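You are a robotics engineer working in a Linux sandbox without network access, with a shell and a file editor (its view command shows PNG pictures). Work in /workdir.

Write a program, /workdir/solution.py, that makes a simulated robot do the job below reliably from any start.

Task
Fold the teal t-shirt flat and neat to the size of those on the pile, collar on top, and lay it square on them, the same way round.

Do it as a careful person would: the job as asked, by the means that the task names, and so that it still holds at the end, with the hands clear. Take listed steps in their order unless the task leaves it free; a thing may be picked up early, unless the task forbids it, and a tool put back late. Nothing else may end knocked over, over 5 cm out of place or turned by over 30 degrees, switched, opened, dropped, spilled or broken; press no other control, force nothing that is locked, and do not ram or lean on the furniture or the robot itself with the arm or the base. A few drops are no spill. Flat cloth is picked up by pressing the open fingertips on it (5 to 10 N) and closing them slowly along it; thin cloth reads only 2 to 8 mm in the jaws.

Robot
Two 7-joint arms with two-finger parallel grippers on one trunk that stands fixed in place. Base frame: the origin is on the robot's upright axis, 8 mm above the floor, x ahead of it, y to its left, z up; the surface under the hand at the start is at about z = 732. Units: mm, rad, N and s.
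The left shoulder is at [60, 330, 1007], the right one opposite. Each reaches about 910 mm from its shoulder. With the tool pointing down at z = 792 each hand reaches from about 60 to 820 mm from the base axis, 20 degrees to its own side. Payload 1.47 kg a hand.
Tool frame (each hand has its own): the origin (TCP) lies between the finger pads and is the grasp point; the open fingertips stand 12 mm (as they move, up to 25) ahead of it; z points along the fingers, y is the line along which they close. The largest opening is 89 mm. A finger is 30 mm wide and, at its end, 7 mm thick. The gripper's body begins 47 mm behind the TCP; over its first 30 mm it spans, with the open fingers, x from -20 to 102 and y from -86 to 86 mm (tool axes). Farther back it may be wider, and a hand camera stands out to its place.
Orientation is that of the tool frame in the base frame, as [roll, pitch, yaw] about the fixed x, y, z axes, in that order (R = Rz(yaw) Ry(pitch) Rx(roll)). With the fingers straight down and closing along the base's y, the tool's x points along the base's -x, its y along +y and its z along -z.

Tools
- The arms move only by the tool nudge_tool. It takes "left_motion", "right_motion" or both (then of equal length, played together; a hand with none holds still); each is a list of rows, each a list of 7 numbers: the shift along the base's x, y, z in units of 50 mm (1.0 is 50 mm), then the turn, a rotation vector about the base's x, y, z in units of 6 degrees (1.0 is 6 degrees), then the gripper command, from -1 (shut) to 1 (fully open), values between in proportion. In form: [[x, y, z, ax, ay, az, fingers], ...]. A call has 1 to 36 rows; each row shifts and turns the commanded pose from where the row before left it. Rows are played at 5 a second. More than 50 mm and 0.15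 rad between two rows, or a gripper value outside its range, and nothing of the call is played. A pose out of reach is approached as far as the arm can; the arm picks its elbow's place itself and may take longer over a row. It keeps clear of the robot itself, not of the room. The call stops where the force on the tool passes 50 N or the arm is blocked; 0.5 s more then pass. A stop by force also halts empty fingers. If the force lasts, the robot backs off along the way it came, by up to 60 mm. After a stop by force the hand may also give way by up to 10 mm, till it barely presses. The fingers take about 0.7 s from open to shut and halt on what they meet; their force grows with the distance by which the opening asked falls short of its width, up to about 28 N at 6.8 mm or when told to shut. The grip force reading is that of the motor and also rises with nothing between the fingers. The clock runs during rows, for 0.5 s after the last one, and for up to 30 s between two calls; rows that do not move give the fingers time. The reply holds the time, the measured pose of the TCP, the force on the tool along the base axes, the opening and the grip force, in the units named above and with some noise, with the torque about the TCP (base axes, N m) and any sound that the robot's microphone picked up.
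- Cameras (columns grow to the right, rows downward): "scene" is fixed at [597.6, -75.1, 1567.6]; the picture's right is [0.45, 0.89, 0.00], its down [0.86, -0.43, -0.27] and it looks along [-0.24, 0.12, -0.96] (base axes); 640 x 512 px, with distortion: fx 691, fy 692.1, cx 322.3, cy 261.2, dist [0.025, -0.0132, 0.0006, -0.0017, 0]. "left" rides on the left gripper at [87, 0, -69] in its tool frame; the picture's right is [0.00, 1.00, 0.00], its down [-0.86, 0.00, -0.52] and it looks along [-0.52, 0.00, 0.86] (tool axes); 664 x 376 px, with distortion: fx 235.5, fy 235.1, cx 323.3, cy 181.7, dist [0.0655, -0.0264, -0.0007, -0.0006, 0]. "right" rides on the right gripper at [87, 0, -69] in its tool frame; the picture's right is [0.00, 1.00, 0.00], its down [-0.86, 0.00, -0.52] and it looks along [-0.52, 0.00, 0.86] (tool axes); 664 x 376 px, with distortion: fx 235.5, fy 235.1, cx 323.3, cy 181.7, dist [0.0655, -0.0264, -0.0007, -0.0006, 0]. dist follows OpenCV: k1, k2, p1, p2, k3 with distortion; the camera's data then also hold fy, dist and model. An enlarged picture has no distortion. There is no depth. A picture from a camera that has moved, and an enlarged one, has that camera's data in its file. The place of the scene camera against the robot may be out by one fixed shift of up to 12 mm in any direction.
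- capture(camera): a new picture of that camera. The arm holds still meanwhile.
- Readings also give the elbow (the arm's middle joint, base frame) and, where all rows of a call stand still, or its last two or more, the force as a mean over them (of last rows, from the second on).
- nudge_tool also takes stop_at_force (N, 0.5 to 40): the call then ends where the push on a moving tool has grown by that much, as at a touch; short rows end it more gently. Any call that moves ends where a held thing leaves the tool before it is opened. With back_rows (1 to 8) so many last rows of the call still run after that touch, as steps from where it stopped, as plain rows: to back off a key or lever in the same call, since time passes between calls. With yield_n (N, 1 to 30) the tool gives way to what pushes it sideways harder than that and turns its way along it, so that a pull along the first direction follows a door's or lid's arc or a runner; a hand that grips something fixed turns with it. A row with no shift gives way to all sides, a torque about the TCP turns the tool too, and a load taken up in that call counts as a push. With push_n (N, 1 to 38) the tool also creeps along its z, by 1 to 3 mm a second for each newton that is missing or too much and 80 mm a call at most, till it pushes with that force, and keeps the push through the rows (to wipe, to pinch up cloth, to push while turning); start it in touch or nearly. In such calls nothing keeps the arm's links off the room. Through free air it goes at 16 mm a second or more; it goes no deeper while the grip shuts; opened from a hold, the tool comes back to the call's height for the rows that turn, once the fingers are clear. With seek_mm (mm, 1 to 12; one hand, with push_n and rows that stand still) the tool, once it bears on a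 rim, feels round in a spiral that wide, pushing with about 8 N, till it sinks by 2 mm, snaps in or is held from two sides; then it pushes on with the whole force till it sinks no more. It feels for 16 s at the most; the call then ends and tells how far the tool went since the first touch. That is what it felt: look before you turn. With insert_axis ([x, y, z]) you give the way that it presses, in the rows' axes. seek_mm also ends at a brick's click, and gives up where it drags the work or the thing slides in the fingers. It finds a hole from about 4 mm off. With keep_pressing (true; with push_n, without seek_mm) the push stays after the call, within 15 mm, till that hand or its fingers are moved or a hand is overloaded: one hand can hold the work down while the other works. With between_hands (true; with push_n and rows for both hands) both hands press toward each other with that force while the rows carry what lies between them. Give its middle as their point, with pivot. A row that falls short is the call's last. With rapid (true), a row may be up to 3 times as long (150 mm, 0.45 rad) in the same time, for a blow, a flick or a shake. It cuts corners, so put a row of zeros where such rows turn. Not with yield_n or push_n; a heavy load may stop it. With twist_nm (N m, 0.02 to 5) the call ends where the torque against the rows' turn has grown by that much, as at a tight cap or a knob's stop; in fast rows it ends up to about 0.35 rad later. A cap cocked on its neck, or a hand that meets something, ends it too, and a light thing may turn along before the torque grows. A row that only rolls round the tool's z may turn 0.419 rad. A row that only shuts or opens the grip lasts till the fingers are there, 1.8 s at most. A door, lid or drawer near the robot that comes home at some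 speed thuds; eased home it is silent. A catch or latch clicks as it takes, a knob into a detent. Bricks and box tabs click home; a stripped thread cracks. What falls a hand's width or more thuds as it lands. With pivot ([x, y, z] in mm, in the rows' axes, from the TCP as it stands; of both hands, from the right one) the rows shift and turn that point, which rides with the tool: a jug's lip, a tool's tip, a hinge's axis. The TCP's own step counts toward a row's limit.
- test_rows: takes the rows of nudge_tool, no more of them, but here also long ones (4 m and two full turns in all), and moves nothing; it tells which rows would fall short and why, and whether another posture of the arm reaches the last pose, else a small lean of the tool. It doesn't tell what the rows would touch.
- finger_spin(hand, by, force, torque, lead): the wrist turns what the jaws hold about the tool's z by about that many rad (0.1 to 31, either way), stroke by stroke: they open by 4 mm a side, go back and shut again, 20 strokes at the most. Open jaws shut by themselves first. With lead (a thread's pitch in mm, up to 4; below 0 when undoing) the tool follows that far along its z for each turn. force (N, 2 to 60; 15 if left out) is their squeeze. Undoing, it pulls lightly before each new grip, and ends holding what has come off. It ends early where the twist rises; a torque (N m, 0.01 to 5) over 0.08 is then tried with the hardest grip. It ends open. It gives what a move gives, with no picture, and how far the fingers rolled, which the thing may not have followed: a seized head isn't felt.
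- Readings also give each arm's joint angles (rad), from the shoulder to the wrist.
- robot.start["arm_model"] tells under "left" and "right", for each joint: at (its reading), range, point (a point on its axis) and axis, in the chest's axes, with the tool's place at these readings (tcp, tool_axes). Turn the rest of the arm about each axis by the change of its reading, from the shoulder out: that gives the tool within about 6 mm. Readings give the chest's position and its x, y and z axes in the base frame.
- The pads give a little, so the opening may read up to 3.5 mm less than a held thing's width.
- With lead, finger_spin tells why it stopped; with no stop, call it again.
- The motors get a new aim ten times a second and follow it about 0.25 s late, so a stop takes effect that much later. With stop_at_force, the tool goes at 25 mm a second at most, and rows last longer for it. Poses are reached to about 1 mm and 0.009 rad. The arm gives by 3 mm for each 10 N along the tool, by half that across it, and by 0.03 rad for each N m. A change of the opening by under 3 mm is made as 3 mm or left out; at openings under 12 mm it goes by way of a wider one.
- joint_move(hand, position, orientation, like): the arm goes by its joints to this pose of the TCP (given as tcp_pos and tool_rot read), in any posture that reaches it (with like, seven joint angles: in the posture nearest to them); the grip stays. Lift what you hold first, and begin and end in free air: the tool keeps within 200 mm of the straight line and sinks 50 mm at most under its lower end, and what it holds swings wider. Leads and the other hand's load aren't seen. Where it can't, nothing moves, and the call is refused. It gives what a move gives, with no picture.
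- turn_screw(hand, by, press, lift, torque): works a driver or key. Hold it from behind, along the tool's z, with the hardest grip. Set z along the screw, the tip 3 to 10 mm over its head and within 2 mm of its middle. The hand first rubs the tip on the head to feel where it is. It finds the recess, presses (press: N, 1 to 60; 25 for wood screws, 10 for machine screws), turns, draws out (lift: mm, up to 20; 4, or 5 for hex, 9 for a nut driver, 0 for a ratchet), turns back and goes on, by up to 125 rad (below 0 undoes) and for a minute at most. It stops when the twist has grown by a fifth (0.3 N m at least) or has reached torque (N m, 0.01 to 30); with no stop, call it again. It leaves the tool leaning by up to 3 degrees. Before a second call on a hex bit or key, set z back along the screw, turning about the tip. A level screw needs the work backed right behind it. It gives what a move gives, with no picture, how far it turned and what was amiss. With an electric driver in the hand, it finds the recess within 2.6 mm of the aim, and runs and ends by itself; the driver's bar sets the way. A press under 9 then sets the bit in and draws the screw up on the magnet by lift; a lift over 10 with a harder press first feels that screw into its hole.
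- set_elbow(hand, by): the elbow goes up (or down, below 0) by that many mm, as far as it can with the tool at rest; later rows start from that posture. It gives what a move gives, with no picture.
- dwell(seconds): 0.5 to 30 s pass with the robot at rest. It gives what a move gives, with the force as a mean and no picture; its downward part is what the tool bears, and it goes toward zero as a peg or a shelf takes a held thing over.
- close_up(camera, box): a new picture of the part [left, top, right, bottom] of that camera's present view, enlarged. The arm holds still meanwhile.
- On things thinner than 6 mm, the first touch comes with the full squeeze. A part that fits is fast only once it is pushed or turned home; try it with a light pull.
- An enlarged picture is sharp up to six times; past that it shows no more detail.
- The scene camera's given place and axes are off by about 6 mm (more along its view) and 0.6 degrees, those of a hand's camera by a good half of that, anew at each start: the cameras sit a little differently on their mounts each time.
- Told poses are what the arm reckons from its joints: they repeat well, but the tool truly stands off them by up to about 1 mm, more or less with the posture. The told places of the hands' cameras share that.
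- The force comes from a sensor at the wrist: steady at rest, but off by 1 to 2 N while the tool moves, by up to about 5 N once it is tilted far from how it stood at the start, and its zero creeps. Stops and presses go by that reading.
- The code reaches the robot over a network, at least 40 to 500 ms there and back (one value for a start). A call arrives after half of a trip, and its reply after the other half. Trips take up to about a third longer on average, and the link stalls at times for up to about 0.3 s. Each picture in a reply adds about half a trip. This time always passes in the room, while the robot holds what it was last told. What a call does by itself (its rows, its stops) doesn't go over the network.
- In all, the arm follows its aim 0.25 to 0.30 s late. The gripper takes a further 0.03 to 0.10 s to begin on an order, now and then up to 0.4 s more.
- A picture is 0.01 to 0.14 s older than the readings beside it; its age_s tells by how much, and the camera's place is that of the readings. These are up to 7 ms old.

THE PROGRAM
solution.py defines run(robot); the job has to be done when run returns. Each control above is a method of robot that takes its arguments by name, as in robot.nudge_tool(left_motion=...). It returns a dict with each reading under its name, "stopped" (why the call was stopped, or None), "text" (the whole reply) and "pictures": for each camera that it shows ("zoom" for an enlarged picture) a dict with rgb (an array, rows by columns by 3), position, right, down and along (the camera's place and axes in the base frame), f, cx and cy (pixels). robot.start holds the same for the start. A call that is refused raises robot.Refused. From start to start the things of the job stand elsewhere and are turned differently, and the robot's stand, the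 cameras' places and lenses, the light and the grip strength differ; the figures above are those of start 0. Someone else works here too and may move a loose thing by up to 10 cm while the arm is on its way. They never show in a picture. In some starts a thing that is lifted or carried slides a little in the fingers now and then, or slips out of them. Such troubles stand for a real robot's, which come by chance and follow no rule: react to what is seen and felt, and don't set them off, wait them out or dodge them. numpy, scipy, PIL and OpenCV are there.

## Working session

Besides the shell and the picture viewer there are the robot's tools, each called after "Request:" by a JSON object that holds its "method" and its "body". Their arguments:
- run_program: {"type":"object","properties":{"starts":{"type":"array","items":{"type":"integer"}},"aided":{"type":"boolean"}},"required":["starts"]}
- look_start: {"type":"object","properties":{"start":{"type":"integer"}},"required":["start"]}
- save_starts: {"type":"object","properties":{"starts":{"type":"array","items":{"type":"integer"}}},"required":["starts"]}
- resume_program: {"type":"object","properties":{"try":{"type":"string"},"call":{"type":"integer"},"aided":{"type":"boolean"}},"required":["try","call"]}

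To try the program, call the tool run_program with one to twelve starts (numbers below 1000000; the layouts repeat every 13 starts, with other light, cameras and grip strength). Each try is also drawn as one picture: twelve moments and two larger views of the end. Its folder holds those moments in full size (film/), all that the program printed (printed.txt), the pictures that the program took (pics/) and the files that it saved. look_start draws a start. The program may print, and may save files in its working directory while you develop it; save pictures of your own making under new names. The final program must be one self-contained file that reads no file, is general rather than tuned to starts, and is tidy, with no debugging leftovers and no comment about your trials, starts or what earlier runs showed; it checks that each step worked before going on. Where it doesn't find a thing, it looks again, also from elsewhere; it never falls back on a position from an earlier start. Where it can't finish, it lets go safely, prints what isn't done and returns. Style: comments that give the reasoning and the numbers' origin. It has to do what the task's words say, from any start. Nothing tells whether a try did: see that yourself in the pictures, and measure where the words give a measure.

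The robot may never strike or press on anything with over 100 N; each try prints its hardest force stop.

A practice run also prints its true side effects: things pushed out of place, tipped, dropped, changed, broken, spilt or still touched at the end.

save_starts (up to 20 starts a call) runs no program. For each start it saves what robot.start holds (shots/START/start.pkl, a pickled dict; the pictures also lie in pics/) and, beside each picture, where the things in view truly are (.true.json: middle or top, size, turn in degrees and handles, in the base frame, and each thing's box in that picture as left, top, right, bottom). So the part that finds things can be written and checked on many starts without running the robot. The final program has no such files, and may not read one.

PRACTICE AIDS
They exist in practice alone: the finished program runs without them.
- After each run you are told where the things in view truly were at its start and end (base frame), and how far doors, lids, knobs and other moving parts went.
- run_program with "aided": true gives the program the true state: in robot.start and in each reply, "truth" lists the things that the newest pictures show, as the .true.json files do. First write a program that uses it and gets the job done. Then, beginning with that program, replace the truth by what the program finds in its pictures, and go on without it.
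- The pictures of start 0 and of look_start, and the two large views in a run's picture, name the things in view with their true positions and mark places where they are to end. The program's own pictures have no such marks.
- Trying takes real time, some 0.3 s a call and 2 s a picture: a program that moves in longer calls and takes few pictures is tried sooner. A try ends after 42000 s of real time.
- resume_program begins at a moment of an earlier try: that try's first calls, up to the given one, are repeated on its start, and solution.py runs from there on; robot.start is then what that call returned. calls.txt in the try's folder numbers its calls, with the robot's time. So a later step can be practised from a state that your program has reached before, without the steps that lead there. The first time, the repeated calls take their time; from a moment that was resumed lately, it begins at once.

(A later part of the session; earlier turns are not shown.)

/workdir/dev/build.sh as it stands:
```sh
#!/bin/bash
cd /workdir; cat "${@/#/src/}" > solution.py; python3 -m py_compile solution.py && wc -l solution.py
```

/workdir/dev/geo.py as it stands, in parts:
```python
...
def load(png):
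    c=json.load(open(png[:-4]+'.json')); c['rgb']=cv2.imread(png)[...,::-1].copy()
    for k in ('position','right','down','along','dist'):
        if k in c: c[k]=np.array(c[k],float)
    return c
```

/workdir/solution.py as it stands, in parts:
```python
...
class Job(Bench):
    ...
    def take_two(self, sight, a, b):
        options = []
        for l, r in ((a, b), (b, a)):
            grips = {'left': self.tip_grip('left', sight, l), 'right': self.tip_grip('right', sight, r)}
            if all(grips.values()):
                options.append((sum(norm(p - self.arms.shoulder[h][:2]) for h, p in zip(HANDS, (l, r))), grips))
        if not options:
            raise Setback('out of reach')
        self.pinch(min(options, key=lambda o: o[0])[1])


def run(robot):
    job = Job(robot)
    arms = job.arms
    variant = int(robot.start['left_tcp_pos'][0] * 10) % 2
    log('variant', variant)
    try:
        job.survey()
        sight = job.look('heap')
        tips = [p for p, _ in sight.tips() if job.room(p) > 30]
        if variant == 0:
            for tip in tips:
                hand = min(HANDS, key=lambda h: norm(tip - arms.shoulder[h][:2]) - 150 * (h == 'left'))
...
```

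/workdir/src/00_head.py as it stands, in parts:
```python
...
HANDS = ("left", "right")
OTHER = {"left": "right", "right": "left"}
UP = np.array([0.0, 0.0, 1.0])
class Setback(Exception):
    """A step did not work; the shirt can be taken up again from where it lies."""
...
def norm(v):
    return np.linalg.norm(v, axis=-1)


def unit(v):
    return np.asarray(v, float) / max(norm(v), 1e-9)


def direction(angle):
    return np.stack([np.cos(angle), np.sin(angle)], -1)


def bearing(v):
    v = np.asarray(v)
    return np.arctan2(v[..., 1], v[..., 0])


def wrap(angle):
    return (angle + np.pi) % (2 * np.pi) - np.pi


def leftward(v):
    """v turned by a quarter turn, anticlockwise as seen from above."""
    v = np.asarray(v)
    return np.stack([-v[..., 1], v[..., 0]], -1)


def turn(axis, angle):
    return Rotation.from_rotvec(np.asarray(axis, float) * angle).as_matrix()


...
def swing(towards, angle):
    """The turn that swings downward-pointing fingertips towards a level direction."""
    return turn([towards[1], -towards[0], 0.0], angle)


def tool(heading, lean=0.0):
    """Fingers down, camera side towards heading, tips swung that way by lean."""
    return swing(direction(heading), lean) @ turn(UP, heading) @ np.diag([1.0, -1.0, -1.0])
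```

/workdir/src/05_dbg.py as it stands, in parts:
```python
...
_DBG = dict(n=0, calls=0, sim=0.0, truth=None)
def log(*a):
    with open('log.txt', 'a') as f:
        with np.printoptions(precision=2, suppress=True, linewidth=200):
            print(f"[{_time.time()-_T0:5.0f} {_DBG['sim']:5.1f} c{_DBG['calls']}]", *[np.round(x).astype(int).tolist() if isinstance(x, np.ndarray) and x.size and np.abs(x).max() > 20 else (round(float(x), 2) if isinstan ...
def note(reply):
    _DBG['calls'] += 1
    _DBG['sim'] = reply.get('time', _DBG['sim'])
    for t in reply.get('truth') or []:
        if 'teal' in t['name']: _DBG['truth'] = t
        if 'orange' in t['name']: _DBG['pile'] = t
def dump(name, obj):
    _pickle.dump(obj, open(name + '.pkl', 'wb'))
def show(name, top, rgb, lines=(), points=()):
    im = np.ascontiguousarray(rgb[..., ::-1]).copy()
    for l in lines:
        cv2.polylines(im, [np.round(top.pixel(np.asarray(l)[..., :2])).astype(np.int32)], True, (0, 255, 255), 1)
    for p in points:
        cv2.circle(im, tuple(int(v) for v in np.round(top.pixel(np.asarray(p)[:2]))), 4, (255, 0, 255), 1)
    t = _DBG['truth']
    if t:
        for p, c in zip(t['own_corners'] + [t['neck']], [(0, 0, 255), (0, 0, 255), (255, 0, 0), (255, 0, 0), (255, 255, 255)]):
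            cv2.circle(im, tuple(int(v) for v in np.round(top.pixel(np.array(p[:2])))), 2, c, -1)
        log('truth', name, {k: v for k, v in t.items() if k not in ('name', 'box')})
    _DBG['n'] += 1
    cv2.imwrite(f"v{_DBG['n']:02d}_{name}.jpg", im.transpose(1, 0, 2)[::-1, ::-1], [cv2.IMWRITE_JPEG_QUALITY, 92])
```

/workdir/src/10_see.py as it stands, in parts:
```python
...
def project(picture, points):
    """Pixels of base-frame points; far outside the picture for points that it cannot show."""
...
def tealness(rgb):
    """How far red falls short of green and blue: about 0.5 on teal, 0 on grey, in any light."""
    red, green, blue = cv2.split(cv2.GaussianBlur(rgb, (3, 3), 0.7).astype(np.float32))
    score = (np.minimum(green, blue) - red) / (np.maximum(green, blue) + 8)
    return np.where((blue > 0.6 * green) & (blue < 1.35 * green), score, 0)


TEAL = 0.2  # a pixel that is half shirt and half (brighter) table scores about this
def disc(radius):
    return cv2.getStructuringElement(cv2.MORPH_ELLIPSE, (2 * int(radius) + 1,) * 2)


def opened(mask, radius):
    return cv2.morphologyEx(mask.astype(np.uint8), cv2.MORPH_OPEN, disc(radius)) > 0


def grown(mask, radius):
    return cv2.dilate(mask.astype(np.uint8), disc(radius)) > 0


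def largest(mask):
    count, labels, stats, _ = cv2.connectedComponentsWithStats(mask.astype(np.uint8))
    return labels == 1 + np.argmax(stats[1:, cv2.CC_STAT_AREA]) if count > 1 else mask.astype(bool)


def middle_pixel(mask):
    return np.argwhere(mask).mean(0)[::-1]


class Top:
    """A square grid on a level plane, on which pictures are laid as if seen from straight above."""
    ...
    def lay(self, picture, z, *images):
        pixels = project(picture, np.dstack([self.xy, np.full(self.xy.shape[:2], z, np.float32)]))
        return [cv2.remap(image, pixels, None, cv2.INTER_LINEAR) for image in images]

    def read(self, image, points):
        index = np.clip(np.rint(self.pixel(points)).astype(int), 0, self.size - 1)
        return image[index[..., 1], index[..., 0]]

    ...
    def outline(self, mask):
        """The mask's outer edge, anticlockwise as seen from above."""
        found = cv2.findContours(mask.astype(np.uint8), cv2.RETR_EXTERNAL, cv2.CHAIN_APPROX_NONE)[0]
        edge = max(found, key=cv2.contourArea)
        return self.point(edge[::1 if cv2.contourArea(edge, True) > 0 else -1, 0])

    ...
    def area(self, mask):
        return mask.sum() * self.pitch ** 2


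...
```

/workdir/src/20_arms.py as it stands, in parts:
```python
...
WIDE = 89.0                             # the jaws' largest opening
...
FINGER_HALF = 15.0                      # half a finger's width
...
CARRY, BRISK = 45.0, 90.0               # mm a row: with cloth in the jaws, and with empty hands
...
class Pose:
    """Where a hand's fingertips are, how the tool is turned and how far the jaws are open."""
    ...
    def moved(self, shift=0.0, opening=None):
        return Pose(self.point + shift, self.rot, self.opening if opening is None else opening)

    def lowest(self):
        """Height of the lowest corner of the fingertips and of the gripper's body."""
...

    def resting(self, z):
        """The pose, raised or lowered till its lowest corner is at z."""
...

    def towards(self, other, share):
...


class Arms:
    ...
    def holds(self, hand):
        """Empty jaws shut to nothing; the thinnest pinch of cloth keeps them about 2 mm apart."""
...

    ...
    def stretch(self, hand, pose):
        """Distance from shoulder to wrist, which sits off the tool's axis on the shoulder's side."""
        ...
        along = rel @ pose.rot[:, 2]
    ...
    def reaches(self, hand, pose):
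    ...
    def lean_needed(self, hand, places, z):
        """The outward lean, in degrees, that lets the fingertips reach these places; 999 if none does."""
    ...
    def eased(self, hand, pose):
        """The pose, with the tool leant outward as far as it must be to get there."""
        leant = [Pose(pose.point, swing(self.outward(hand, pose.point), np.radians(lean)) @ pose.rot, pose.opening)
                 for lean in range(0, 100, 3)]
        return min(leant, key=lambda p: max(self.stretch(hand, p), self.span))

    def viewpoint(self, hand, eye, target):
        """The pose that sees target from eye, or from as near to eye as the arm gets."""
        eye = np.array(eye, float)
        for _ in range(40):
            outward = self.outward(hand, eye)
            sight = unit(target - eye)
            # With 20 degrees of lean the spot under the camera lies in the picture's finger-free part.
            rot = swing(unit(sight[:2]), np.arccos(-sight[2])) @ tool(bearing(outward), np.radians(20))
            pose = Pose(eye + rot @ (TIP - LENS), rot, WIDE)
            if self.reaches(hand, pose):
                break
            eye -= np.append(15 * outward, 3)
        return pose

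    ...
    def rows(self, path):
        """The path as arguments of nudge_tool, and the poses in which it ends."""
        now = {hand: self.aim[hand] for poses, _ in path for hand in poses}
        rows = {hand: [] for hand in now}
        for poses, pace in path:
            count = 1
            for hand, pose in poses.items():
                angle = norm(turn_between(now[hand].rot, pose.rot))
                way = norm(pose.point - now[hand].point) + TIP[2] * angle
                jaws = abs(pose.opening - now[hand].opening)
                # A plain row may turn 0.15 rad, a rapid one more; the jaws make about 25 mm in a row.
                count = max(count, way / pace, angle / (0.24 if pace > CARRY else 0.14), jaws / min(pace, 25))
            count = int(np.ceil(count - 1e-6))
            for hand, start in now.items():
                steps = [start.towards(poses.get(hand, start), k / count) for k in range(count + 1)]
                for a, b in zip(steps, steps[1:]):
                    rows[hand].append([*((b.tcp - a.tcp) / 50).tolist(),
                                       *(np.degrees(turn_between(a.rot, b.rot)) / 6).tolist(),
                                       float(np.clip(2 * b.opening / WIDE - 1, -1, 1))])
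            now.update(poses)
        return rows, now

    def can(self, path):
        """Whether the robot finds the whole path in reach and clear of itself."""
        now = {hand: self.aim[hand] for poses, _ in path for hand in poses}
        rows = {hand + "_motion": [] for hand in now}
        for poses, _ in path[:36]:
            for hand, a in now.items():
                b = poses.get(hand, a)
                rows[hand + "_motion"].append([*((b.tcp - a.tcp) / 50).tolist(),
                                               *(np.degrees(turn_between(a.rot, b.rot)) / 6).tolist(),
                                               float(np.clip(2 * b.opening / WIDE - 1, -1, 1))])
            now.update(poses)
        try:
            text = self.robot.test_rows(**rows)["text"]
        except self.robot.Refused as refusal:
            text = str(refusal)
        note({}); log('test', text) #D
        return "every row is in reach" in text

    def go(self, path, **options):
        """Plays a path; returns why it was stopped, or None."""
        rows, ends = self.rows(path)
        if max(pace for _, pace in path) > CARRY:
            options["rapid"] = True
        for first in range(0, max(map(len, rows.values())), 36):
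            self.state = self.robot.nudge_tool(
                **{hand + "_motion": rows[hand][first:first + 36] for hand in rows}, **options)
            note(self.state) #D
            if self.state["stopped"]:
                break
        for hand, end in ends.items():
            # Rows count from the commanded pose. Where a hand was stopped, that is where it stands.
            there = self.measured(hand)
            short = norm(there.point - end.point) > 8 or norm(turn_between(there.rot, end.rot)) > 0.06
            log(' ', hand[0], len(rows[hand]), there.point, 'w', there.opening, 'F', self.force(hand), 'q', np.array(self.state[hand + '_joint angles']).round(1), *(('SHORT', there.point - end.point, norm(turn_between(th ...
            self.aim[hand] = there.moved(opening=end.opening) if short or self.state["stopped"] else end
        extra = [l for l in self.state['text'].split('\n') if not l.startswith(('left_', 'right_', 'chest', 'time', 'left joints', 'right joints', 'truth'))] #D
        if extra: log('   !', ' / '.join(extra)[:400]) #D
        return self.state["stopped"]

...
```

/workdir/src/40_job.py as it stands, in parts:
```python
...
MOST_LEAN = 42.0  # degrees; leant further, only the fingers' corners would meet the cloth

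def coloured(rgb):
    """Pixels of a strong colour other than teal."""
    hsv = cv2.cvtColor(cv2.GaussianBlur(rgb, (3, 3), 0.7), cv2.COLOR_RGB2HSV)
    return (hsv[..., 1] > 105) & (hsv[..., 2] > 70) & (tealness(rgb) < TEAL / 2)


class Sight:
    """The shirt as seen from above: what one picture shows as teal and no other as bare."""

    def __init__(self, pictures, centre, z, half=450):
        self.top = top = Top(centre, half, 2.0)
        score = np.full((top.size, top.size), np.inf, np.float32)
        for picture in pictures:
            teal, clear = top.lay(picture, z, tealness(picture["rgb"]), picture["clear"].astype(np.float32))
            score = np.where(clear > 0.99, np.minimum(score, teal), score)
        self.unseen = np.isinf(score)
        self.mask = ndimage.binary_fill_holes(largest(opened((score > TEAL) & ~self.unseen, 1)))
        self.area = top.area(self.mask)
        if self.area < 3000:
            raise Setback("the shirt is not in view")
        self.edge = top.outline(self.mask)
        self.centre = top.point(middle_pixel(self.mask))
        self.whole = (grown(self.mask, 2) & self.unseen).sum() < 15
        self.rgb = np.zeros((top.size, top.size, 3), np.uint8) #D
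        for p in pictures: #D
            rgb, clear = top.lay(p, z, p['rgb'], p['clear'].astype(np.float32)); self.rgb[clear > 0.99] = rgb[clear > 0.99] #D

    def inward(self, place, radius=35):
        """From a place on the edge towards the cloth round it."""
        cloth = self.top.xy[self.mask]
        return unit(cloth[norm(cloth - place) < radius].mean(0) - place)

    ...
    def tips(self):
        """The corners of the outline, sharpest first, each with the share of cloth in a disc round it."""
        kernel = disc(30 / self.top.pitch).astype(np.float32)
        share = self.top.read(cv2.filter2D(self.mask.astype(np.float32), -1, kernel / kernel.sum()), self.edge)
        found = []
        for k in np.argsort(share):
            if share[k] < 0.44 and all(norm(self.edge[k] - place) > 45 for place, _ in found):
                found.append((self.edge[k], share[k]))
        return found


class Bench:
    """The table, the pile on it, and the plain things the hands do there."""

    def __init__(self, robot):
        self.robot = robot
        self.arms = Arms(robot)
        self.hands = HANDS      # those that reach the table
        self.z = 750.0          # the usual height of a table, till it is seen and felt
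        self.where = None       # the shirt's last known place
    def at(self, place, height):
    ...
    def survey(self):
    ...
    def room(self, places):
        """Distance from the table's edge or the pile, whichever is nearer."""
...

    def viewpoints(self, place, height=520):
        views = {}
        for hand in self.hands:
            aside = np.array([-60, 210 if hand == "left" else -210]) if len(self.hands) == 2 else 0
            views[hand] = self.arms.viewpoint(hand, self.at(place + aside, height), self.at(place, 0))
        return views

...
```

View /workdir/view/o.png

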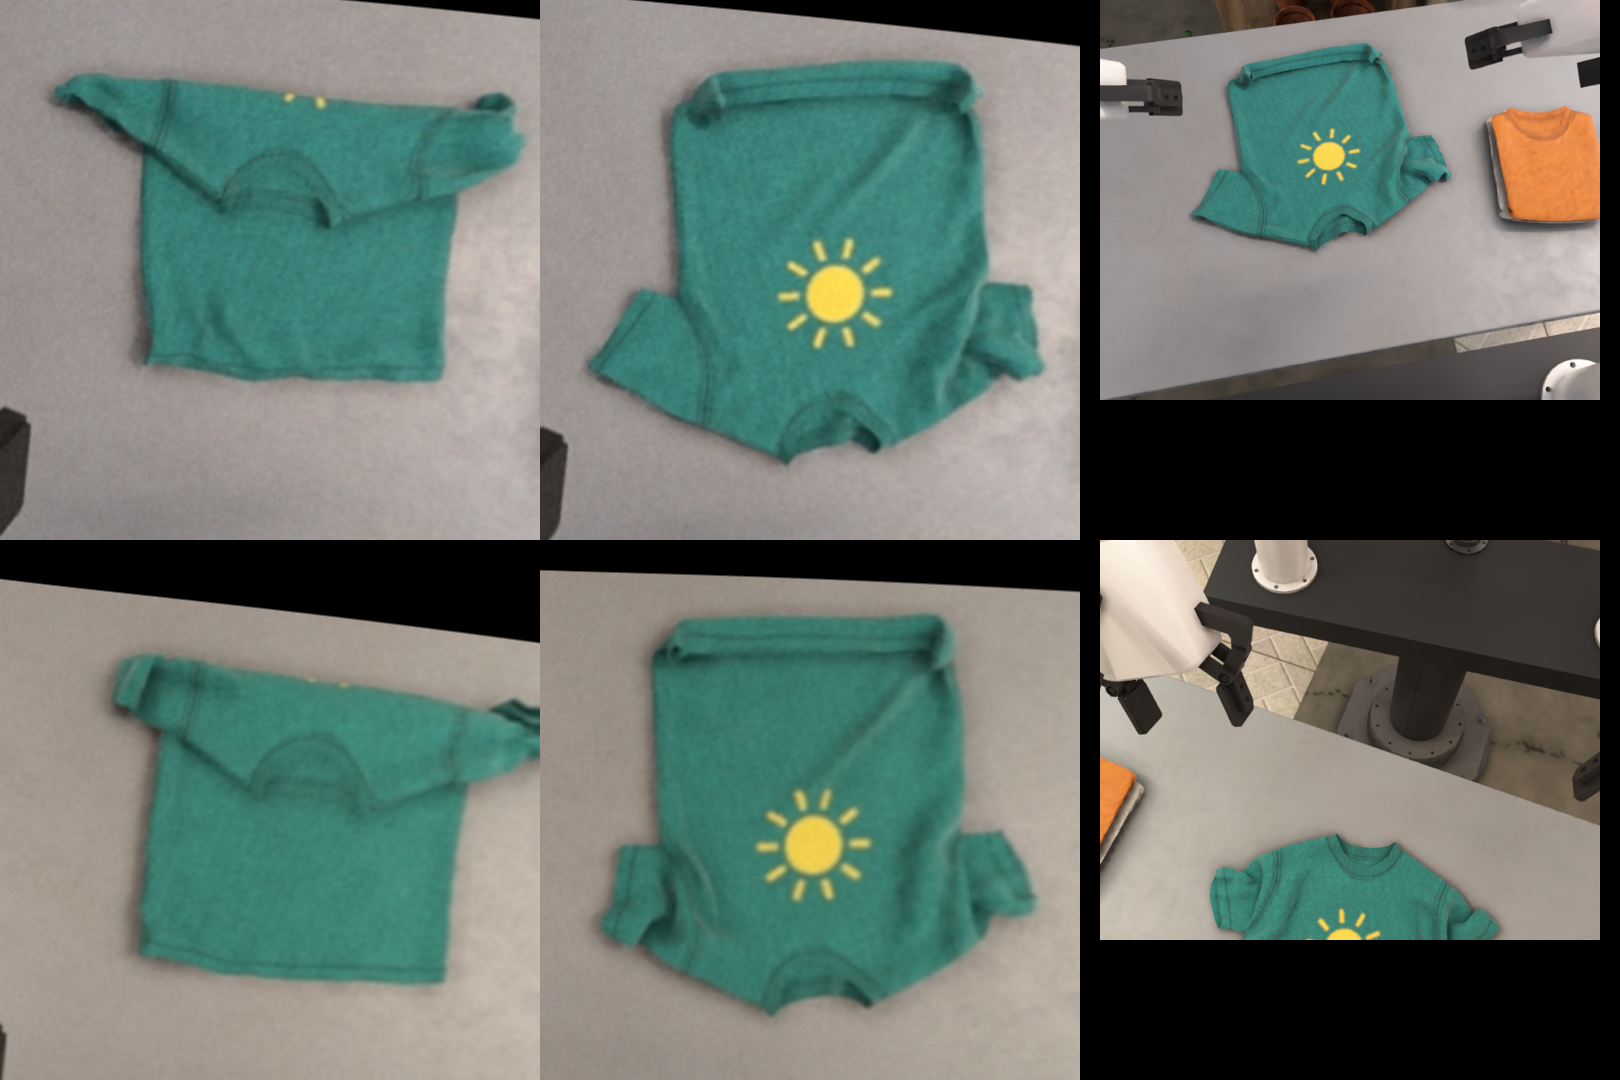

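```bash
cd /workdir
cat > src/30_shirt.py <<'E'
# ------------------------------------------------------------------ the shirt

# A flat t-shirt's outline, in mm: across from its middle line, and along from the hem to the collar.
HEM, ARMPIT, CUFF_LOW, CUFF_TOP, SHOULDER, NECK = np.array(
    [(150, 0), (152, 272), (193, 265), (243, 340), (130, 398), (48, 430)], float)
HALF_OUTLINE = np.array([HEM, ARMPIT, CUFF_LOW, CUFF_TOP, SHOULDER, NECK, (25, 412)])
MIRROR = np.array([-1.0, 1.0])
OUTLINE = np.vstack([HALF_OUTLINE, (HALF_OUTLINE * MIRROR)[::-1]])


def traced(polygon, step):
    """Evenly spaced points round a closed polygon."""
    ring = np.vstack([polygon, polygon[:1]])
    way = np.append(0, np.cumsum(norm(np.diff(ring, axis=0))))
    marks = np.arange(0, way[-1], step)
    return np.stack([np.interp(marks, way, ring[:, k]) for k in (0, 1)], -1)


class Frame:
    """A garment's own axes on the table: across, and along towards its collar."""

    def __init__(self, origin, angle):
        self.origin, self.angle = np.asarray(origin, float), angle
        self.along = direction(angle)
        self.across = -leftward(self.along)

    def way(self, own):
        return np.asarray(own) @ np.array([self.across, self.along])

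    def place(self, own):
        return self.origin + self.way(own)

    def own(self, place):
        return (np.asarray(place) - self.origin) @ np.array([self.across, self.along]).T


def fit_outline(edge, model, frames, reach=(60, 40, 25, 15, 10, 10)):
    """Slides the model's points onto an edge from several first guesses: the best frame and its mean miss."""
    tree = cKDTree(edge)
    results = []
    for frame in frames:
        for limit in reach:
            miss, index = tree.query(frame.place(model))
            weight = 1 / (1 + (miss / limit) ** 2) ** 2
            own, seen = (np.average(points, 0, weight) for points in (model, edge[index]))
            m = ((model - own) * weight[:, None]).T @ (edge[index] - seen)
            angle = np.arctan2(m[0, 1] - m[1, 0], m[0, 0] + m[1, 1]) + np.pi / 2
            frame = Frame(seen - Frame((0, 0), angle).way(own), angle)
        results.append((frame, np.minimum(tree.query(frame.place(model))[0], 30).mean()))
    return min(results, key=lambda result: result[1])


def coloured(rgb):
    """Pixels of a strong colour other than teal."""
    hsv = cv2.cvtColor(cv2.GaussianBlur(rgb, (3, 3), 0.7), cv2.COLOR_RGB2HSV)
    return (hsv[..., 1] > 105) & (hsv[..., 2] > 70) & (tealness(rgb) < TEAL / 2)


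class Sight:
    """The shirt as seen from above: what one picture shows as teal and no other as bare."""

    def __init__(self, pictures, centre, z, half=450):
        self.top = top = Top(centre, half, 2.0)
        score = np.full((top.size, top.size), np.inf, np.float32)
        printed = np.zeros(score.shape, bool)
        for picture in pictures:
            layers = np.dstack([tealness(picture["rgb"]), picture["clear"], coloured(picture["rgb"])])
            teal, clear, colour = cv2.split(top.lay(picture, z, layers.astype(np.float32))[0])
            score = np.where(clear > 0.99, np.minimum(score, teal), score)
            printed |= colour > 0.5
        self.unseen = np.isinf(score)
        teal = opened((score > TEAL) & ~self.unseen, 1)
        # The chest print is not teal, but has teal on both sides.
        self.mask = ndimage.binary_fill_holes(largest(teal | printed & ~opened(~teal, 16)))
        self.area = top.area(self.mask)
        if self.area < 3000:
            raise Setback("the shirt is not in view")
        self.print_area = top.area(printed & ~grown(~self.mask, 3))
        self.edge = top.outline(self.mask)
        self.centre = top.point(middle_pixel(self.mask))
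        self.whole = (grown(self.mask, 2) & self.unseen).sum() < 15
        self.rgb = np.zeros((top.size, top.size, 3), np.uint8) #D
        for p in pictures: #D
            rgb, clear = top.lay(p, z, p['rgb'], p['clear'].astype(np.float32)); self.rgb[clear > 0.99] = rgb[clear > 0.99] #D

    def inward(self, place, radius=35):
        """From a place on the edge towards the cloth round it."""
        cloth = self.top.xy[self.mask]
        return unit(cloth[norm(cloth - place) < radius].mean(0) - place)

    def nearest(self, place):
        return self.edge[np.argmin(norm(self.edge - place[:2]))]

    def edge_along(self, place, way):
        """Where a line from a place on the cloth leaves it."""
        line = place + np.arange(0, 300)[:, None] * unit(way)
        return line[np.argmin(self.top.read(self.mask, line))]

    def tips(self):
        """The corners of the outline, sharpest first, each with the share of cloth in a disc round it."""
        kernel = disc(30 / self.top.pitch).astype(np.float32)
        share = self.top.read(cv2.filter2D(self.mask.astype(np.float32), -1, kernel / kernel.sum()), self.edge)
        found = []
        for k in np.argsort(share):
            if share[k] < 0.44 and all(norm(self.edge[k] - place) > 45 for place, _ in found):
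                found.append((self.edge[k], share[k]))
        return found

    def as_flat_shirt(self):
        """The frame in which the outline is most like a flat shirt's, and the mean miss."""
        guesses = [Frame(self.centre - 220 * direction(a), a) for a in np.radians(np.arange(0, 360, 20))]
        return fit_outline(self.edge, traced(OUTLINE, 12), guesses)


E
python3 - <<'E'
s=open('src/40_job.py').read()
a=s.index('def coloured'); b=s.index('class Bench')
s=s[:a]+'''class Grip:
    """A pinch: the pose with the jaws open, the pose with them shut, and the held spot in tool axes."""

    def __init__(self, start, shut, spot, strain):
        self.start, self.shut, self.strain = start, shut, strain
        self.place = spot[:2]
        self.spot = (spot - shut.point) @ shut.rot

    def pose(self, spot, turned=np.eye(3)):
        """The pose that brings the held spot there, with the tool turned from how it took hold."""
        rot = turned @ self.shut.rot
        return Pose(spot - rot @ self.spot, rot, 0)


'''+s[b:]
a=s.index('    def viewpoints')
s=s[:a]+'''    def viewpoints(self, place, hands=None):
        hands = hands or self.hands
        views = {}
        for hand in hands:
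            aside = np.array([-40, 200 if hand == "left" else -200]) if len(hands) == 2 else 0
            views[hand] = self.arms.viewpoint(hand, self.at(place + aside, 520), self.at(place, 0))
        return views

    def look(self, name='', hands=None, height=4):
        views = self.viewpoints(self.where, hands)
        if any(norm(self.arms.aim[hand].point - pose.point) > 60 for hand, pose in views.items()):
            self.go([(views, BRISK)])
        pictures = [self.arms.picture(hand) for hand in views]
        sight = Sight(pictures, self.where, self.z + height)
        self.where = sight.centre
        log('look', name, sight.area, sight.print_area, sight.whole) #D
        show(name, sight.top, sight.rgb, [], []); dump(f"s{_DBG['n']:02d}", dict(mask=np.packbits(sight.mask), origin=sight.top.origin, truth=_DBG['truth'], z=self.z, name=name, print_area=sight.print_area)) #D
        px = project(pictures[0], np.c_[sight.edge, np.full(len(sight.edge), self.z)]); lo, hi = np.maximum(px.min(0) - 8, 0), np.minimum(px.max(0) + 8, (663, 375)) #D
        zoom = self.arms.picture(list(views)[0], [int(v) for v in (*lo, *hi)]); cv2.imwrite(f"z{_DBG['n']:02d}_{name}.jpg", zoom['rgb'][..., ::-1]) #D
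        return sight

    # Taking hold and letting go

    def grip(self, hand, place, across, opening, slack=0.0, sweep=False):
        """The pinch at place that shuts along `across`, or up to slack (rad) off it; None if out of reach.

        With sweep, one finger stays at the place and the other comes to it, moving along `across`.
        Far places need a lean. The tool leans only about its closing line, so that both fingertips
        still meet the table."""
        arms = self.arms
        if self.plan.read(self.off_pile, place) < 45 or self.plan.read(self.on_table, place) < 5:
            return None
        outward = bearing(arms.outward(hand, place))
        wanted = wrap(2 * (bearing(leftward(across)) - outward)) / 2
        options = {(lean + 0.6 * off, wanted - np.sign(wanted) * off, lean)
                   for off in np.linspace(0, min(slack, abs(wanted)), 6)
                   for lean in np.radians(np.arange(0, MOST_LEAN + 1, 3))}
        for strain, heading, lean in sorted(options):
            rot = tool(outward + heading, lean)
            # A leaning finger touches with its rear corner, so that is what goes to the place.
            ahead = 0.7 * FINGER_HALF * min(lean / 0.35, 1) * direction(outward + heading)
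            shut = Pose(self.at(place + ahead, 0), rot, 0).resting(self.z)
            travel = sweep * opening / 2 * rot[:, 1] * np.sign(rot[:2, 1] @ across)
            start = shut.moved(-travel, opening).resting(self.z)
            if arms.reaches(hand, start) and norm(place - arms.shoulder[hand][:2]) > 230:
                return Grip(start, shut, self.at(place, 0), strain)
        return None

    def aside(self, hand, places):
        """A pose in which this hand is out of the way while the other works at these places."""
        side = 1 if hand == "left" else -1
        y = side * max(np.max(side * np.asarray(places)[:, 1]) + 350, 330)
        point = self.at((420, y), 400)
        return self.arms.eased(hand, Pose(point, tool(bearing(self.arms.outward(hand, point)), 0.3), WIDE))

    def approach(self, grips, places=()):
        """The path that brings the open jaws to just above the cloth, and an idle hand out of the way."""
        high = {hand: self.arms.eased(hand, grip.start.moved(85 * UP)) for hand, grip in grips.items()}
        for hand in set(self.hands) - set(grips):
            high[hand] = self.aside(hand, [grips[OTHER[hand]].place, self.where, *places])
        return [(high, BRISK), ({hand: grip.start.moved(20 * UP) for hand, grip in grips.items()}, 33)]

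    def pinch(self, grips, bunched=False, places=()):
        """Presses the open fingertips on the cloth and shuts them along it."""
        arms = self.arms
        path = self.approach(grips, places)
        # Flat cloth is pressed with about 7 N when the fingertips are sent 1 mm below the table top.
        sink = dict.fromkeys(grips, -1.0)
        def pressed(hands):
            return {hand: grips[hand].start.moved(sink[hand] * UP) for hand in hands}
        if not arms.can(path + [(pressed(grips), 10)]):
            raise Setback("the hands cannot get to the cloth there")
        if bunched:
            self.go(path)
            path, feeling = [], list(grips)
            while feeling and (stopped := arms.go([(pressed(feeling), 5)], stop_at_force=5)):
                for hand in list(feeling):
                    height = arms.aim[hand].lowest() - self.z
                    if f"{OTHER[hand]} hand" not in stopped or height < 3:
                        sink[hand] = max(height - 2.5, -1.5)
                        feeling.remove(hand)
        path.append((pressed(grips), 8))
        for share in (0.25, 0.5, 0.75, 1, 1):
            path.append(({hand: grip.start.towards(grip.shut, share).resting(self.z + sink[hand])
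                          for hand, grip in grips.items()}, 20))
        self.go(path)

    def rise(self, poses):
        """The legs that take open hands from these poses up to look."""
        return [({hand: self.arms.eased(hand, pose.moved(70 * UP)) for hand, pose in poses.items()}, 36),
                (self.viewpoints(self.where, tuple(poses)), BRISK)]

    def release(self, poses, opening=30, wipe=0.0):
        """The legs that open the jaws, stroke the pinched edge flat along wipe, and rise."""
        ajar = {hand: pose.moved(0.15 * wipe, opening).resting(pose.lowest()) for hand, pose in poses.items()}
        off = {hand: self.arms.eased(hand, pose.moved(0.85 * wipe)).resting(pose.lowest())
               for hand, pose in ajar.items()}
        return [(ajar, 25), (off, 15)] + self.rise(off)

    def check_hold(self, hands):
        for hand in hands:
            if not self.arms.holds(hand):
                raise Setback(f"the {hand} hand has no cloth")


'''
open('src/40_job.py','w').write(s)
s=open('src/20_arms.py').read()
s=s.replace("jaws / min(pace, 25))","jaws / 30)").replace("about 25 mm in a row","about 30 mm in a row").replace("With 20 degrees","With 18 degrees").replace("np.radians(20))","np.radians(18))")
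s=s.replace('''        leant = [Pose(pose.point, swing(self.outward(hand, pose.point), np.radians(lean)) @ pose.rot, pose.opening)
                 for lean in range(0, 100, 3)]
        return min(leant, key=lambda p: max(self.stretch(hand, p), self.span))''','''        tried = []
        for lean in np.radians(np.arange(0, 100, 3)):
            tried.append(Pose(pose.point, swing(self.outward(hand, pose.point), lean) @ pose.rot, pose.opening))
            if self.reaches(hand, tried[-1]):
                return tried[-1]
        return min(tried, key=lambda leant: self.stretch(hand, leant))''')
s=s.replace("note({}); log('test', text) #D","note({}); 'every row' in text or log('test', text) #D").replace("' / '.join(extra)[:400]","' / '.join(extra).split('; the commanded')[0][:300]")
open('src/20_arms.py','w').write(s)
E
cat > src/50_exp2.py <<'E'
V = {}
class Job(Bench):
    def tip_grip(self, hand, sight, tip, depth=16):
        inward = sight.inward(tip)
        return self.grip(hand, tip + depth * inward, leftward(inward), 50, slack=1.5)

    def edge_grip(self, hand, edge, inward, mode, bite):
        grip = None
        if mode == 'across':
            grip = self.grip(hand, edge + bite * inward, inward, bite + 9, slack=0.45, sweep=True)
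            if grip: grip.mode = mode
        if grip is None:
            grip = self.grip(hand, edge + 5 * inward, leftward(inward), 30, slack=0.9)
            if grip: grip.mode = 'along'; grip.strain += 1.0 * (mode == 'across')
        return grip

    def held(self, hand, grip, place, height, turned=np.eye(3)):
        pose = grip.pose(self.at(place, height), turned)
        pose = grip.pose(self.at(place, height), self.arms.eased(hand, pose).rot @ grip.shut.rot.T)
        return pose.resting(max(pose.lowest(), self.z + min(height, 12)))

    def lay_options(self, angles, shape, span, depth, wanted):
        """(cost, frame, line angle): origin between the hands, along = towards the trailing end."""
        arms = self.arms
        places = self.plan.xy[::4, ::4].reshape(-1, 2)
        places = places[self.room(places) > 10]
        found = []
        for angle, sign in angles:
            frame = Frame((0, 0), angle + sign * np.pi / 2)
            line = direction(angle)
            cover = places[:, None] + frame.way(shape)
            cost = 12 * line[0] ** 4 + 3 * np.maximum(60 - self.plan.read(self.off_pile, cover).min(1), 0)
            cost += np.maximum(25 - self.plan.read(self.on_table, cover).min(1), 0) ** 2 / 15
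            for hand, side in zip(HANDS, (1, -1)):
                end = places + side * span / 2 * line
                cost += 0.5 * arms.lean_needed(hand, end, self.z) + 0.1 * arms.lean_needed(hand, end + (depth + 30) * frame.along, self.z + depth + 30)
                cost += 0.01 * np.abs(norm(end - arms.shoulder[hand][:2]) - 520)
            for own in wanted:
                cost += 0.5 * np.minimum(*[arms.lean_needed(hand, places + frame.way(own), self.z) for hand in HANDS])
            k = np.argmin(cost)
            found.append((float(cost[k]), Frame(places[k], frame.angle), angle))
        return sorted(found, key=lambda option: option[0])

    def spread(self, grips, options, depth, pull):
        arms = self.arms
        left, right = (grips[hand].place for hand in HANDS)
        span, angle0, centre0 = norm(left - right), bearing(left - right), (left + right) / 2
        def pair(centre, angle, span, height, twist):
            return {hand: self.held(hand, grips[hand], centre + side * span / 2 * direction(angle), height, turn(UP, twist[hand]))
                    for hand, side in zip(HANDS, (1, -1))}
        for cost, frame, angle in options[:8]:
            start, end = frame.place((0, depth + 30)), frame.origin
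            swivel = wrap(angle - np.pi / 2) - wrap(angle0 - np.pi / 2)
            twist = dict.fromkeys(HANDS, swivel)
            if pull:
                for hand in HANDS:
                    out = bearing(arms.outward(hand, (start + end) / 2))
                    heading = wrap(bearing(grips[hand].shut.rot[:, 0]) - out)
                    twist[hand] = np.clip(heading + swivel, -1.3, 1.3) - heading
            path = [(pair(centre0, angle0, span - 4, 25, dict.fromkeys(HANDS, 0)), 30)]
            for share in (0.33, 0.66, 1):
                path.append((pair(centre0 + (start - centre0) * share, angle0 + swivel * share, span - 8, (depth + 30) * share ** 0.6,
                                  {hand: twist[hand] * share for hand in HANDS}), 60))
            log('lay', cost, end, np.degrees(angle), frame.along, span)
            if arms.can(path + [(pair(end, angle, span, 15, twist), CARRY)]):
                break
        self.go(path)
        self.check_hold(HANDS)
        if pull:
            arms.go([(pair(start, angle, min(span + 260, 520), depth + 30, twist), 6)], stop_at_force=3.5)
            self.check_hold(HANDS)
            spots = [arms.aim[hand].point + arms.aim[hand].rot @ grips[hand].spot for hand in HANDS]
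            span = norm(spots[0] - spots[1]) - 6
            log('span', span)
        path = [(pair(start + (end - start) * s, angle, span - 6, h, twist), CARRY) for s, h in ((0.09, depth), (0.45, 0.52 * depth), (0.85, 40), (1, 7))]
        self.where = frame.place((0, depth / 2))
        self.go(path + self.release(path[-1][0], wipe=np.append(-(15 if pull else 40) * frame.along, 0)))
        return [path[-1][0][hand].point[:2] for hand in HANDS], -frame.along

    def two(self, make, a, b):
        options = []
        for l, r in ((a, b), (b, a)):
            grips = {'left': make('left', l), 'right': make('right', r)}
            if all(grips.values()):
                options.append((sum(norm(g.place - self.arms.shoulder[h][:2]) for h, g in grips.items()), grips))
        if not options:
            raise Setback('out of reach')
        return min(options, key=lambda o: o[0])[1]

    def shake(self, sight, a, b):
        grips = self.two(lambda hand, tip: self.tip_grip(hand, sight, tip), a, b)
        shape = traced(np.array([(-220, -10), (220, -10), (190, 340), (-190, 340)]), 70)
        options = self.lay_options([(a, s) for a in np.radians(np.arange(20, 161, 14)) for s in (1, -1)], shape, 380, 370, [(-150, 320), (150, 320)])
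        self.pinch(grips, bunched=True)
        return self.spread(grips, options, 370, True)

    def by_hem(self, sight, a, b, face_up):
        line = unit(a - b)
        inward = leftward(line) * np.sign(leftward(line) @ (sight.centre - a))
        edges = [sight.edge_along(p + 45 * inward, -inward) for p in (a - 22 * line, b + 22 * line)]
        grips = self.two(lambda hand, edge: self.edge_grip(hand, edge, inward, 'across', V['bite']), *edges)
        log('hem', [g.mode for g in grips.values()], face_up)
        sign = np.sign(leftward(grips['left'].place - grips['right'].place) @ inward) * (-1 if face_up else 1)
        wanted = [p * m for p in (HEM, CUFF_TOP, NECK) for m in (1, MIRROR)]
        options = self.lay_options([(a, sign) for a in np.radians(np.arange(0, 181, 10))], traced(OUTLINE, 40), 256, 425, wanted)
        self.pinch(grips)
        self.spread(grips, options, 425, False)

    def fold(self, grips, line_point, way, end_height, tilt, wipe):
        """Carries the held spots over the line through line_point, towards way."""
        arms = self.arms
        self.pinch(grips, places=[line_point])
        radius = {hand: (line_point - grip.place) @ way for hand, grip in grips.items()}
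        tilts = {}
        for hand, grip in grips.items():
            for t in np.linspace(tilt, 0, 6):
                pose = grip.pose(self.at(grip.place + (2 * radius[hand] + wipe) * way, end_height), swing(-way, t))
                if arms.reaches(hand, pose) and pose.rot[2, 0] > -0.42: break
            tilts[hand] = t
        log('fold', {h: (g.mode, round(float(radius[h])), round(float(g.strain), 2), round(float(tilts[h]), 2)) for h, g in grips.items()})
        path = []
        for share in np.linspace(0, 1, 7)[1:]:
            a = np.pi * share
            path.append(({hand: self.held(hand, grip, grip.place + radius[hand] * (0.75 * (1 - np.cos(a)) + 0.5 * share) * way,
                                          min(0.8 * radius[hand], 15 + 0.45 * radius[hand]) * np.sin(a) + end_height * share, swing(-way, tilts[hand] * share))
                          for hand, grip in grips.items()}, 35))
        arms.can(path)
        self.go(path)
        log('held', [arms.holds(h) for h in grips])
        self.go(self.release(path[-1][0], 24, np.append(wipe * way, 0)))

    def one(self, edge, inward, mode, bite):
        grips = {hand: self.edge_grip(hand, edge, inward, mode, bite) for hand in self.hands}
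        grips = {h: g for h, g in grips.items() if g}
        if not grips: raise Setback('out of reach')
        hand = min(grips, key=lambda h: grips[h].strain + abs(norm(edge - self.arms.shoulder[h][:2]) - 480) / 1000)
        return {hand: grips[hand]}


VARIANTS = {}
def run(robot):
    job = Job(robot)
    arms = job.arms
    V.update(VARIANTS.get(round(robot.start['left_tcp_pos'][0]), list(VARIANTS.values())[0]))
    log('variant', V)
    try:
        job.survey()
        sight = job.look('heap')
        tips = [p for p, _ in sight.tips() if any(job.tip_grip(h, sight, p) for h in HANDS)]
        a, b = max(((a, b) for a in tips for b in tips), key=lambda p: norm(p[0] - p[1]))
        ends, way = job.shake(sight, a, b)
        for k in range(7):
            sight = job.look(f'r{k}')
            frame, miss = sight.as_flat_shirt()
            log('miss', miss)
            if miss < 8 and sight.print_area < 500 and sight.area > 112000: break
            hem = [np.array(c[:2]) for c in _DBG['truth']['own_corners'][:2]]
            tips = [p for p, _ in sight.tips() if any(job.tip_grip(h, sight, p) for h in HANDS)]
            if all(norm(sight.nearest(c) - c) < 25 for c in hem) and norm(hem[0] - hem[1]) > 230:
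                job.by_hem(sight, *[min((p for p, _ in sight.tips()), key=lambda p: norm(p - c)) for c in hem], sight.print_area > 1200)
                continue
            far = min(tips, key=lambda p: p @ way)
            keep = max(ends, key=lambda e: norm(e - far))
            keep = min(tips, key=lambda p: norm(p - keep))
            ends, way = job.shake(sight, far, keep)
        else:
            return
        for side in (1, -1):
            out = side * frame.across
            for part in V['order']:
                if part == 'h':
                    edge, inward = sight.edge_along(frame.place((side * 110, 35)), out), -out
                elif part == 'a':
                    edge, inward = sight.edge_along(frame.place((side * 110, 200)), out), -out
                else:
                    own = frame.own(sight.edge)
                    tip = sight.edge[np.argmax(side * own[:, 0] * (own[:, 1] > 230))]
                    edge, inward = sight.edge_along(tip - 45 * out - 12 * frame.along, out), -out
                if frame.own(edge)[0] * side < 118: log('skip', part); continue
                grips = job.one(edge, inward, V['mode'], V['bite'])
                job.fold(grips, frame.place((side * 94, 200)), -out, V['h'], V['tilt'], V['wipe'])
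                sight = job.look(f'side{side}{part}', tuple(grips))
        own = frame.own(sight.edge)
        if V['half'][0] == 'c':
            way, v = -frame.along, 350
        else:
            way, v = frame.along, 60
        if V['half'][1] == '2':
            grips = job.two(lambda hand, edge: job.edge_grip(hand, edge, way, 'across', 32), *[sight.edge_along(frame.place((u, v)), -way) for u in (-70, 70)])
            for hand in HANDS:
                g = grips[hand]; apart = unit(grips[OTHER[hand]].place - g.place)
                R = swing(apart, 0.3)
                for name in ('start', 'shut'):
                    p = getattr(g, name); setattr(g, name, Pose(p.point, R @ p.rot, p.opening).resting(job.z))
        if V['half'][1] == '1' or not arms.can(job.approach(grips)):
            grips = job.one(sight.edge_along(frame.place((0, v)), -way), way, 'across', 30)
        job.fold(grips, frame.place((0, 203)), way, 18, V['tilt'], V['wipe'])
        job.look('half', tuple(grips), 10)
    except Exception as e:
        import traceback; log(traceback.format_exc()); print(repr(e))
E
cat > dev/mock.py <<'E'
"""A stand-in robot without physics, to catch slips of the pen before a real try."""
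import sys,pickle,json,os,numpy as np,cv2
from scipy.spatial.transform import Rotation as Rot
sys.path.insert(0,'/workdir'); import solution as S
TABLE={0:((660,0),-7),1:((660,-50),3),2:((320,-855),-91),3:((505,-70),-1),4:((690,-20),4),5:((640,-70),4),6:((565,20),4),7:((640,-130),-1),8:((770,-70),1),9:((625,-50),-2),10:((700,-200),-7),11:((585,70),2),12:((680,-25),-3),13:((520,-290),-7)}
class Mock:
    class Refused(Exception): pass
    def __init__(s,n):
        s.start=pickle.load(open(f'/workdir/shots/{n}/start.pkl','rb')); s.st={k:v for k,v in s.start.items() if k not in('pictures','arm_model')}
        T={}
        for c in ('scene','left','right'):
            for o in json.load(open(f'/workdir/shots/{n}/pics/000_{c}.true.json'))['things']: T[o['name']]=o
        t=T['teal t-shirt']; s.z=t['neck'][2]-2; s.truth=dict(t); s.shirt=[np.array(t['corners'])[:,:2]]
        p=T.get('folded orange t-shirt',dict(centre=[-50,-720],yaw=-190)); s.pf=S.Frame(p['centre'][:2],np.radians(p['yaw']+90))
        s.pile=s.pf.place(np.array([(-94,-114),(94,-114),(94,94),(48,114),(25,98),(-25,98),(-48,114),(-94,94)]))
        c,a=TABLE[n if n in TABLE else n%13]; s.table=S.Frame(c,np.radians(a)).place(np.array([(-600,-340),(600,-340),(600,340),(-600,340)]))
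        s.st['text']=''
    def nudge_tool(s,**k):
        s.st=dict(s.st,stopped=None)
        L={len(k[h+'_motion']) for h in S.HANDS if h+'_motion' in k}; assert len(L)==1 and 1<=max(L)<=36
        for i in range(max(L)):
            s.st['time']+=0.2
            for h in S.HANDS:
                if h+'_motion' not in k: continue
                r=np.array(k[h+'_motion'][i]); m=3 if k.get('rapid') else 1
                assert np.linalg.norm(r[:3])<=m and np.radians(np.linalg.norm(r[3:6])*6)<=0.15*m and abs(r[6])<=1,r
                s.st[h+'_tcp_pos']=list(s.st[h+'_tcp_pos']+r[:3]*50); R=Rot.from_rotvec(np.radians(r[3:6]*6))*Rot.from_euler('xyz',s.st[h+'_tool_rot'])
                s.st[h+'_tool_rot']=list(R.as_euler('xyz')); s.st[h+'_gripper_width']=max(3,(r[6]+1)*44.5)
                low=S.Pose(s.st[h+'_tcp_pos']+R.as_matrix()@S.TIP,R.as_matrix(),s.st[h+'_gripper_width']).lowest()
                if low<s.z and 'stop_at_force' in k:
                    s.st[h+'_tcp_pos'][2]+=s.z-low; s.st['stopped']=f'stopped ({h} hand)'; return s.st
                assert low>s.z-5,(h,low,s.z)
        return s.st
    def joint_move(s,hand,position,orientation,like): s.st=dict(s.st,**{hand+'_tcp_pos':position,hand+'_tool_rot':orientation}); return s.st
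    def test_rows(s,**k): return dict(text='every row is in reach')
    def capture(s,camera,name=None):
        p=dict(s.start['pictures'][camera])
        if camera!='scene':
            R=Rot.from_euler('xyz',s.st[camera+'_tool_rot']).as_matrix()
            p.update(position=s.st[camera+'_tcp_pos']+R@S.LENS,right=R@[0,1,0],down=R@[-.856,0,-.517],along=R@[-.517,0,.856])
        im=np.full(p['rgb'].shape,(70,60,50),np.uint8)
        for poly,z,col in [(s.table,0,(170,170,170))]+[(q,4,(45,125,110)) for q in s.shirt]+[(s.pile,38,(230,130,50))]+[(q,55,(45,125,110)) for q in getattr(s,'placed',[])]:
            q=S.traced(poly,8); px=S.project(p,np.c_[q,np.full(len(q),s.z+z)]); px=px[px[:,0]>-5000]
            if len(px)>2: cv2.fillPoly(im,[np.rint(px*8).astype(np.int32)],col,cv2.LINE_AA,3)
        p['rgb']=im; return dict(s.st,pictures={name or camera:p},truth=[s.truth])
    def close_up(s,camera,box): return s.capture(camera,'zoom')
E
cat > dev/variants.py <<'E'
import pickle,sys
def add(starts,variants):
    d={round(pickle.load(open(f'/workdir/shots/{s}/start.pkl','rb'))['left_tcp_pos'][0]):v for s,v in zip(starts,variants)}
    assert len(d)==len(starts)
    s=open('/workdir/solution.py').read().replace('VARIANTS = {}','VARIANTS = '+repr(d)); open('/workdir/solution.py','w').write(s)
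E
dev/build.sh 00_head.py 05_dbg.py 10_see.py 20_arms.py 30_shirt.py 40_job.py 50_exp2.py
python3 - <<'E'
import sys; sys.path.insert(0,'dev'); from variants import add
K=('mode','bite','order','tilt','wipe','h','half')
add([0,1,3,4,5,6,7,8,9,10,12,13],[dict(zip(K,v)) for v in [
('across',22,'sh',0.6,35,9,'c1'),('across',15,'hs',0.6,35,9,'h2'),('across',22,'sh',0.0,35,9,'c2'),('along',22,'sh',0.7,10,9,'c1'),
('across',15,'sh',0.6,5,9,'h1'),('across',22,'ahs',0.6,35,7,'c2'),('across',15,'sh',0.6,35,7,'h2'),('along',18,'hs',0.7,10,9,'h1'),
('along',22,'sh',0.7,10,9,'c2'),('across',22,'hs',0.6,35,7,'c1'),('across',28,'hs',0.6,40,7,'h2'),('across',18,'ash',0.6,35,9,'c1')]])
E
mkdir -p /tmp/m; cd /tmp/m; rm -f *; cat > /workdir/dev/t_m.py <<'E'
import sys; sys.path.insert(0,'/workdir/dev'); from mock import *
sp=S.Job.spread
for n in (0,1,3,4,5,6,7,8,9,10,11,12,13):
    m=Mock(n)
    def spread(self,grips,options,depth,pull):
        r=sp(self,grips,options,depth,pull); f=options[0][1]
        if pull: f=S.Frame(f.place((0,290)),f.angle+np.pi); m.shirt=[f.place(np.minimum(S.OUTLINE,(999,290)))]
        else: m.shirt=[f.place(S.OUTLINE)]
        m.truth['own_corners']=[[*f.place(p),0] for p in (S.HEM,S.HEM*S.MIRROR,S.CUFF_TOP,S.CUFF_TOP*S.MIRROR)]
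        return r
    S.Job.spread=spread; S.log('START',n); S.run(m)
E
python3 /workdir/dev/t_m.py; grep -E "START|lay|fold|hem|Error" log.txt | cut -d']' -f2- | tr '\n' ' ' | sed 's/START/\n/g; s/fold//g' | tr -d "'" | cut -c1-420
```

```text
988 solution.py
 
 0 Traceback (most recent call last):
  File "<stdin>", line 3, in <module>
  File "/workdir/dev/variants.py", line 4, in add
    assert len(d)==len(starts)
           ^^^^^^^^^^^^^^^^^^^
AssertionError
Traceback (most recent call last):
  File "/workdir/dev/t_m.py", line 11, in <module>
    S.Job.spread=spread; S.log('START',n); S.run(m)
                                           ~~~~~^^^
  File "/workdir/solution.py", line 932, in run
    V.update(VARIANTS.get(round(robot.start['left_tcp_pos'][0]), list(VARIANTS.values())[0]))
                                                                 ~~~~~~~~~~~~~~~~~~~~~~~^^^
IndexError: list index out of range
```

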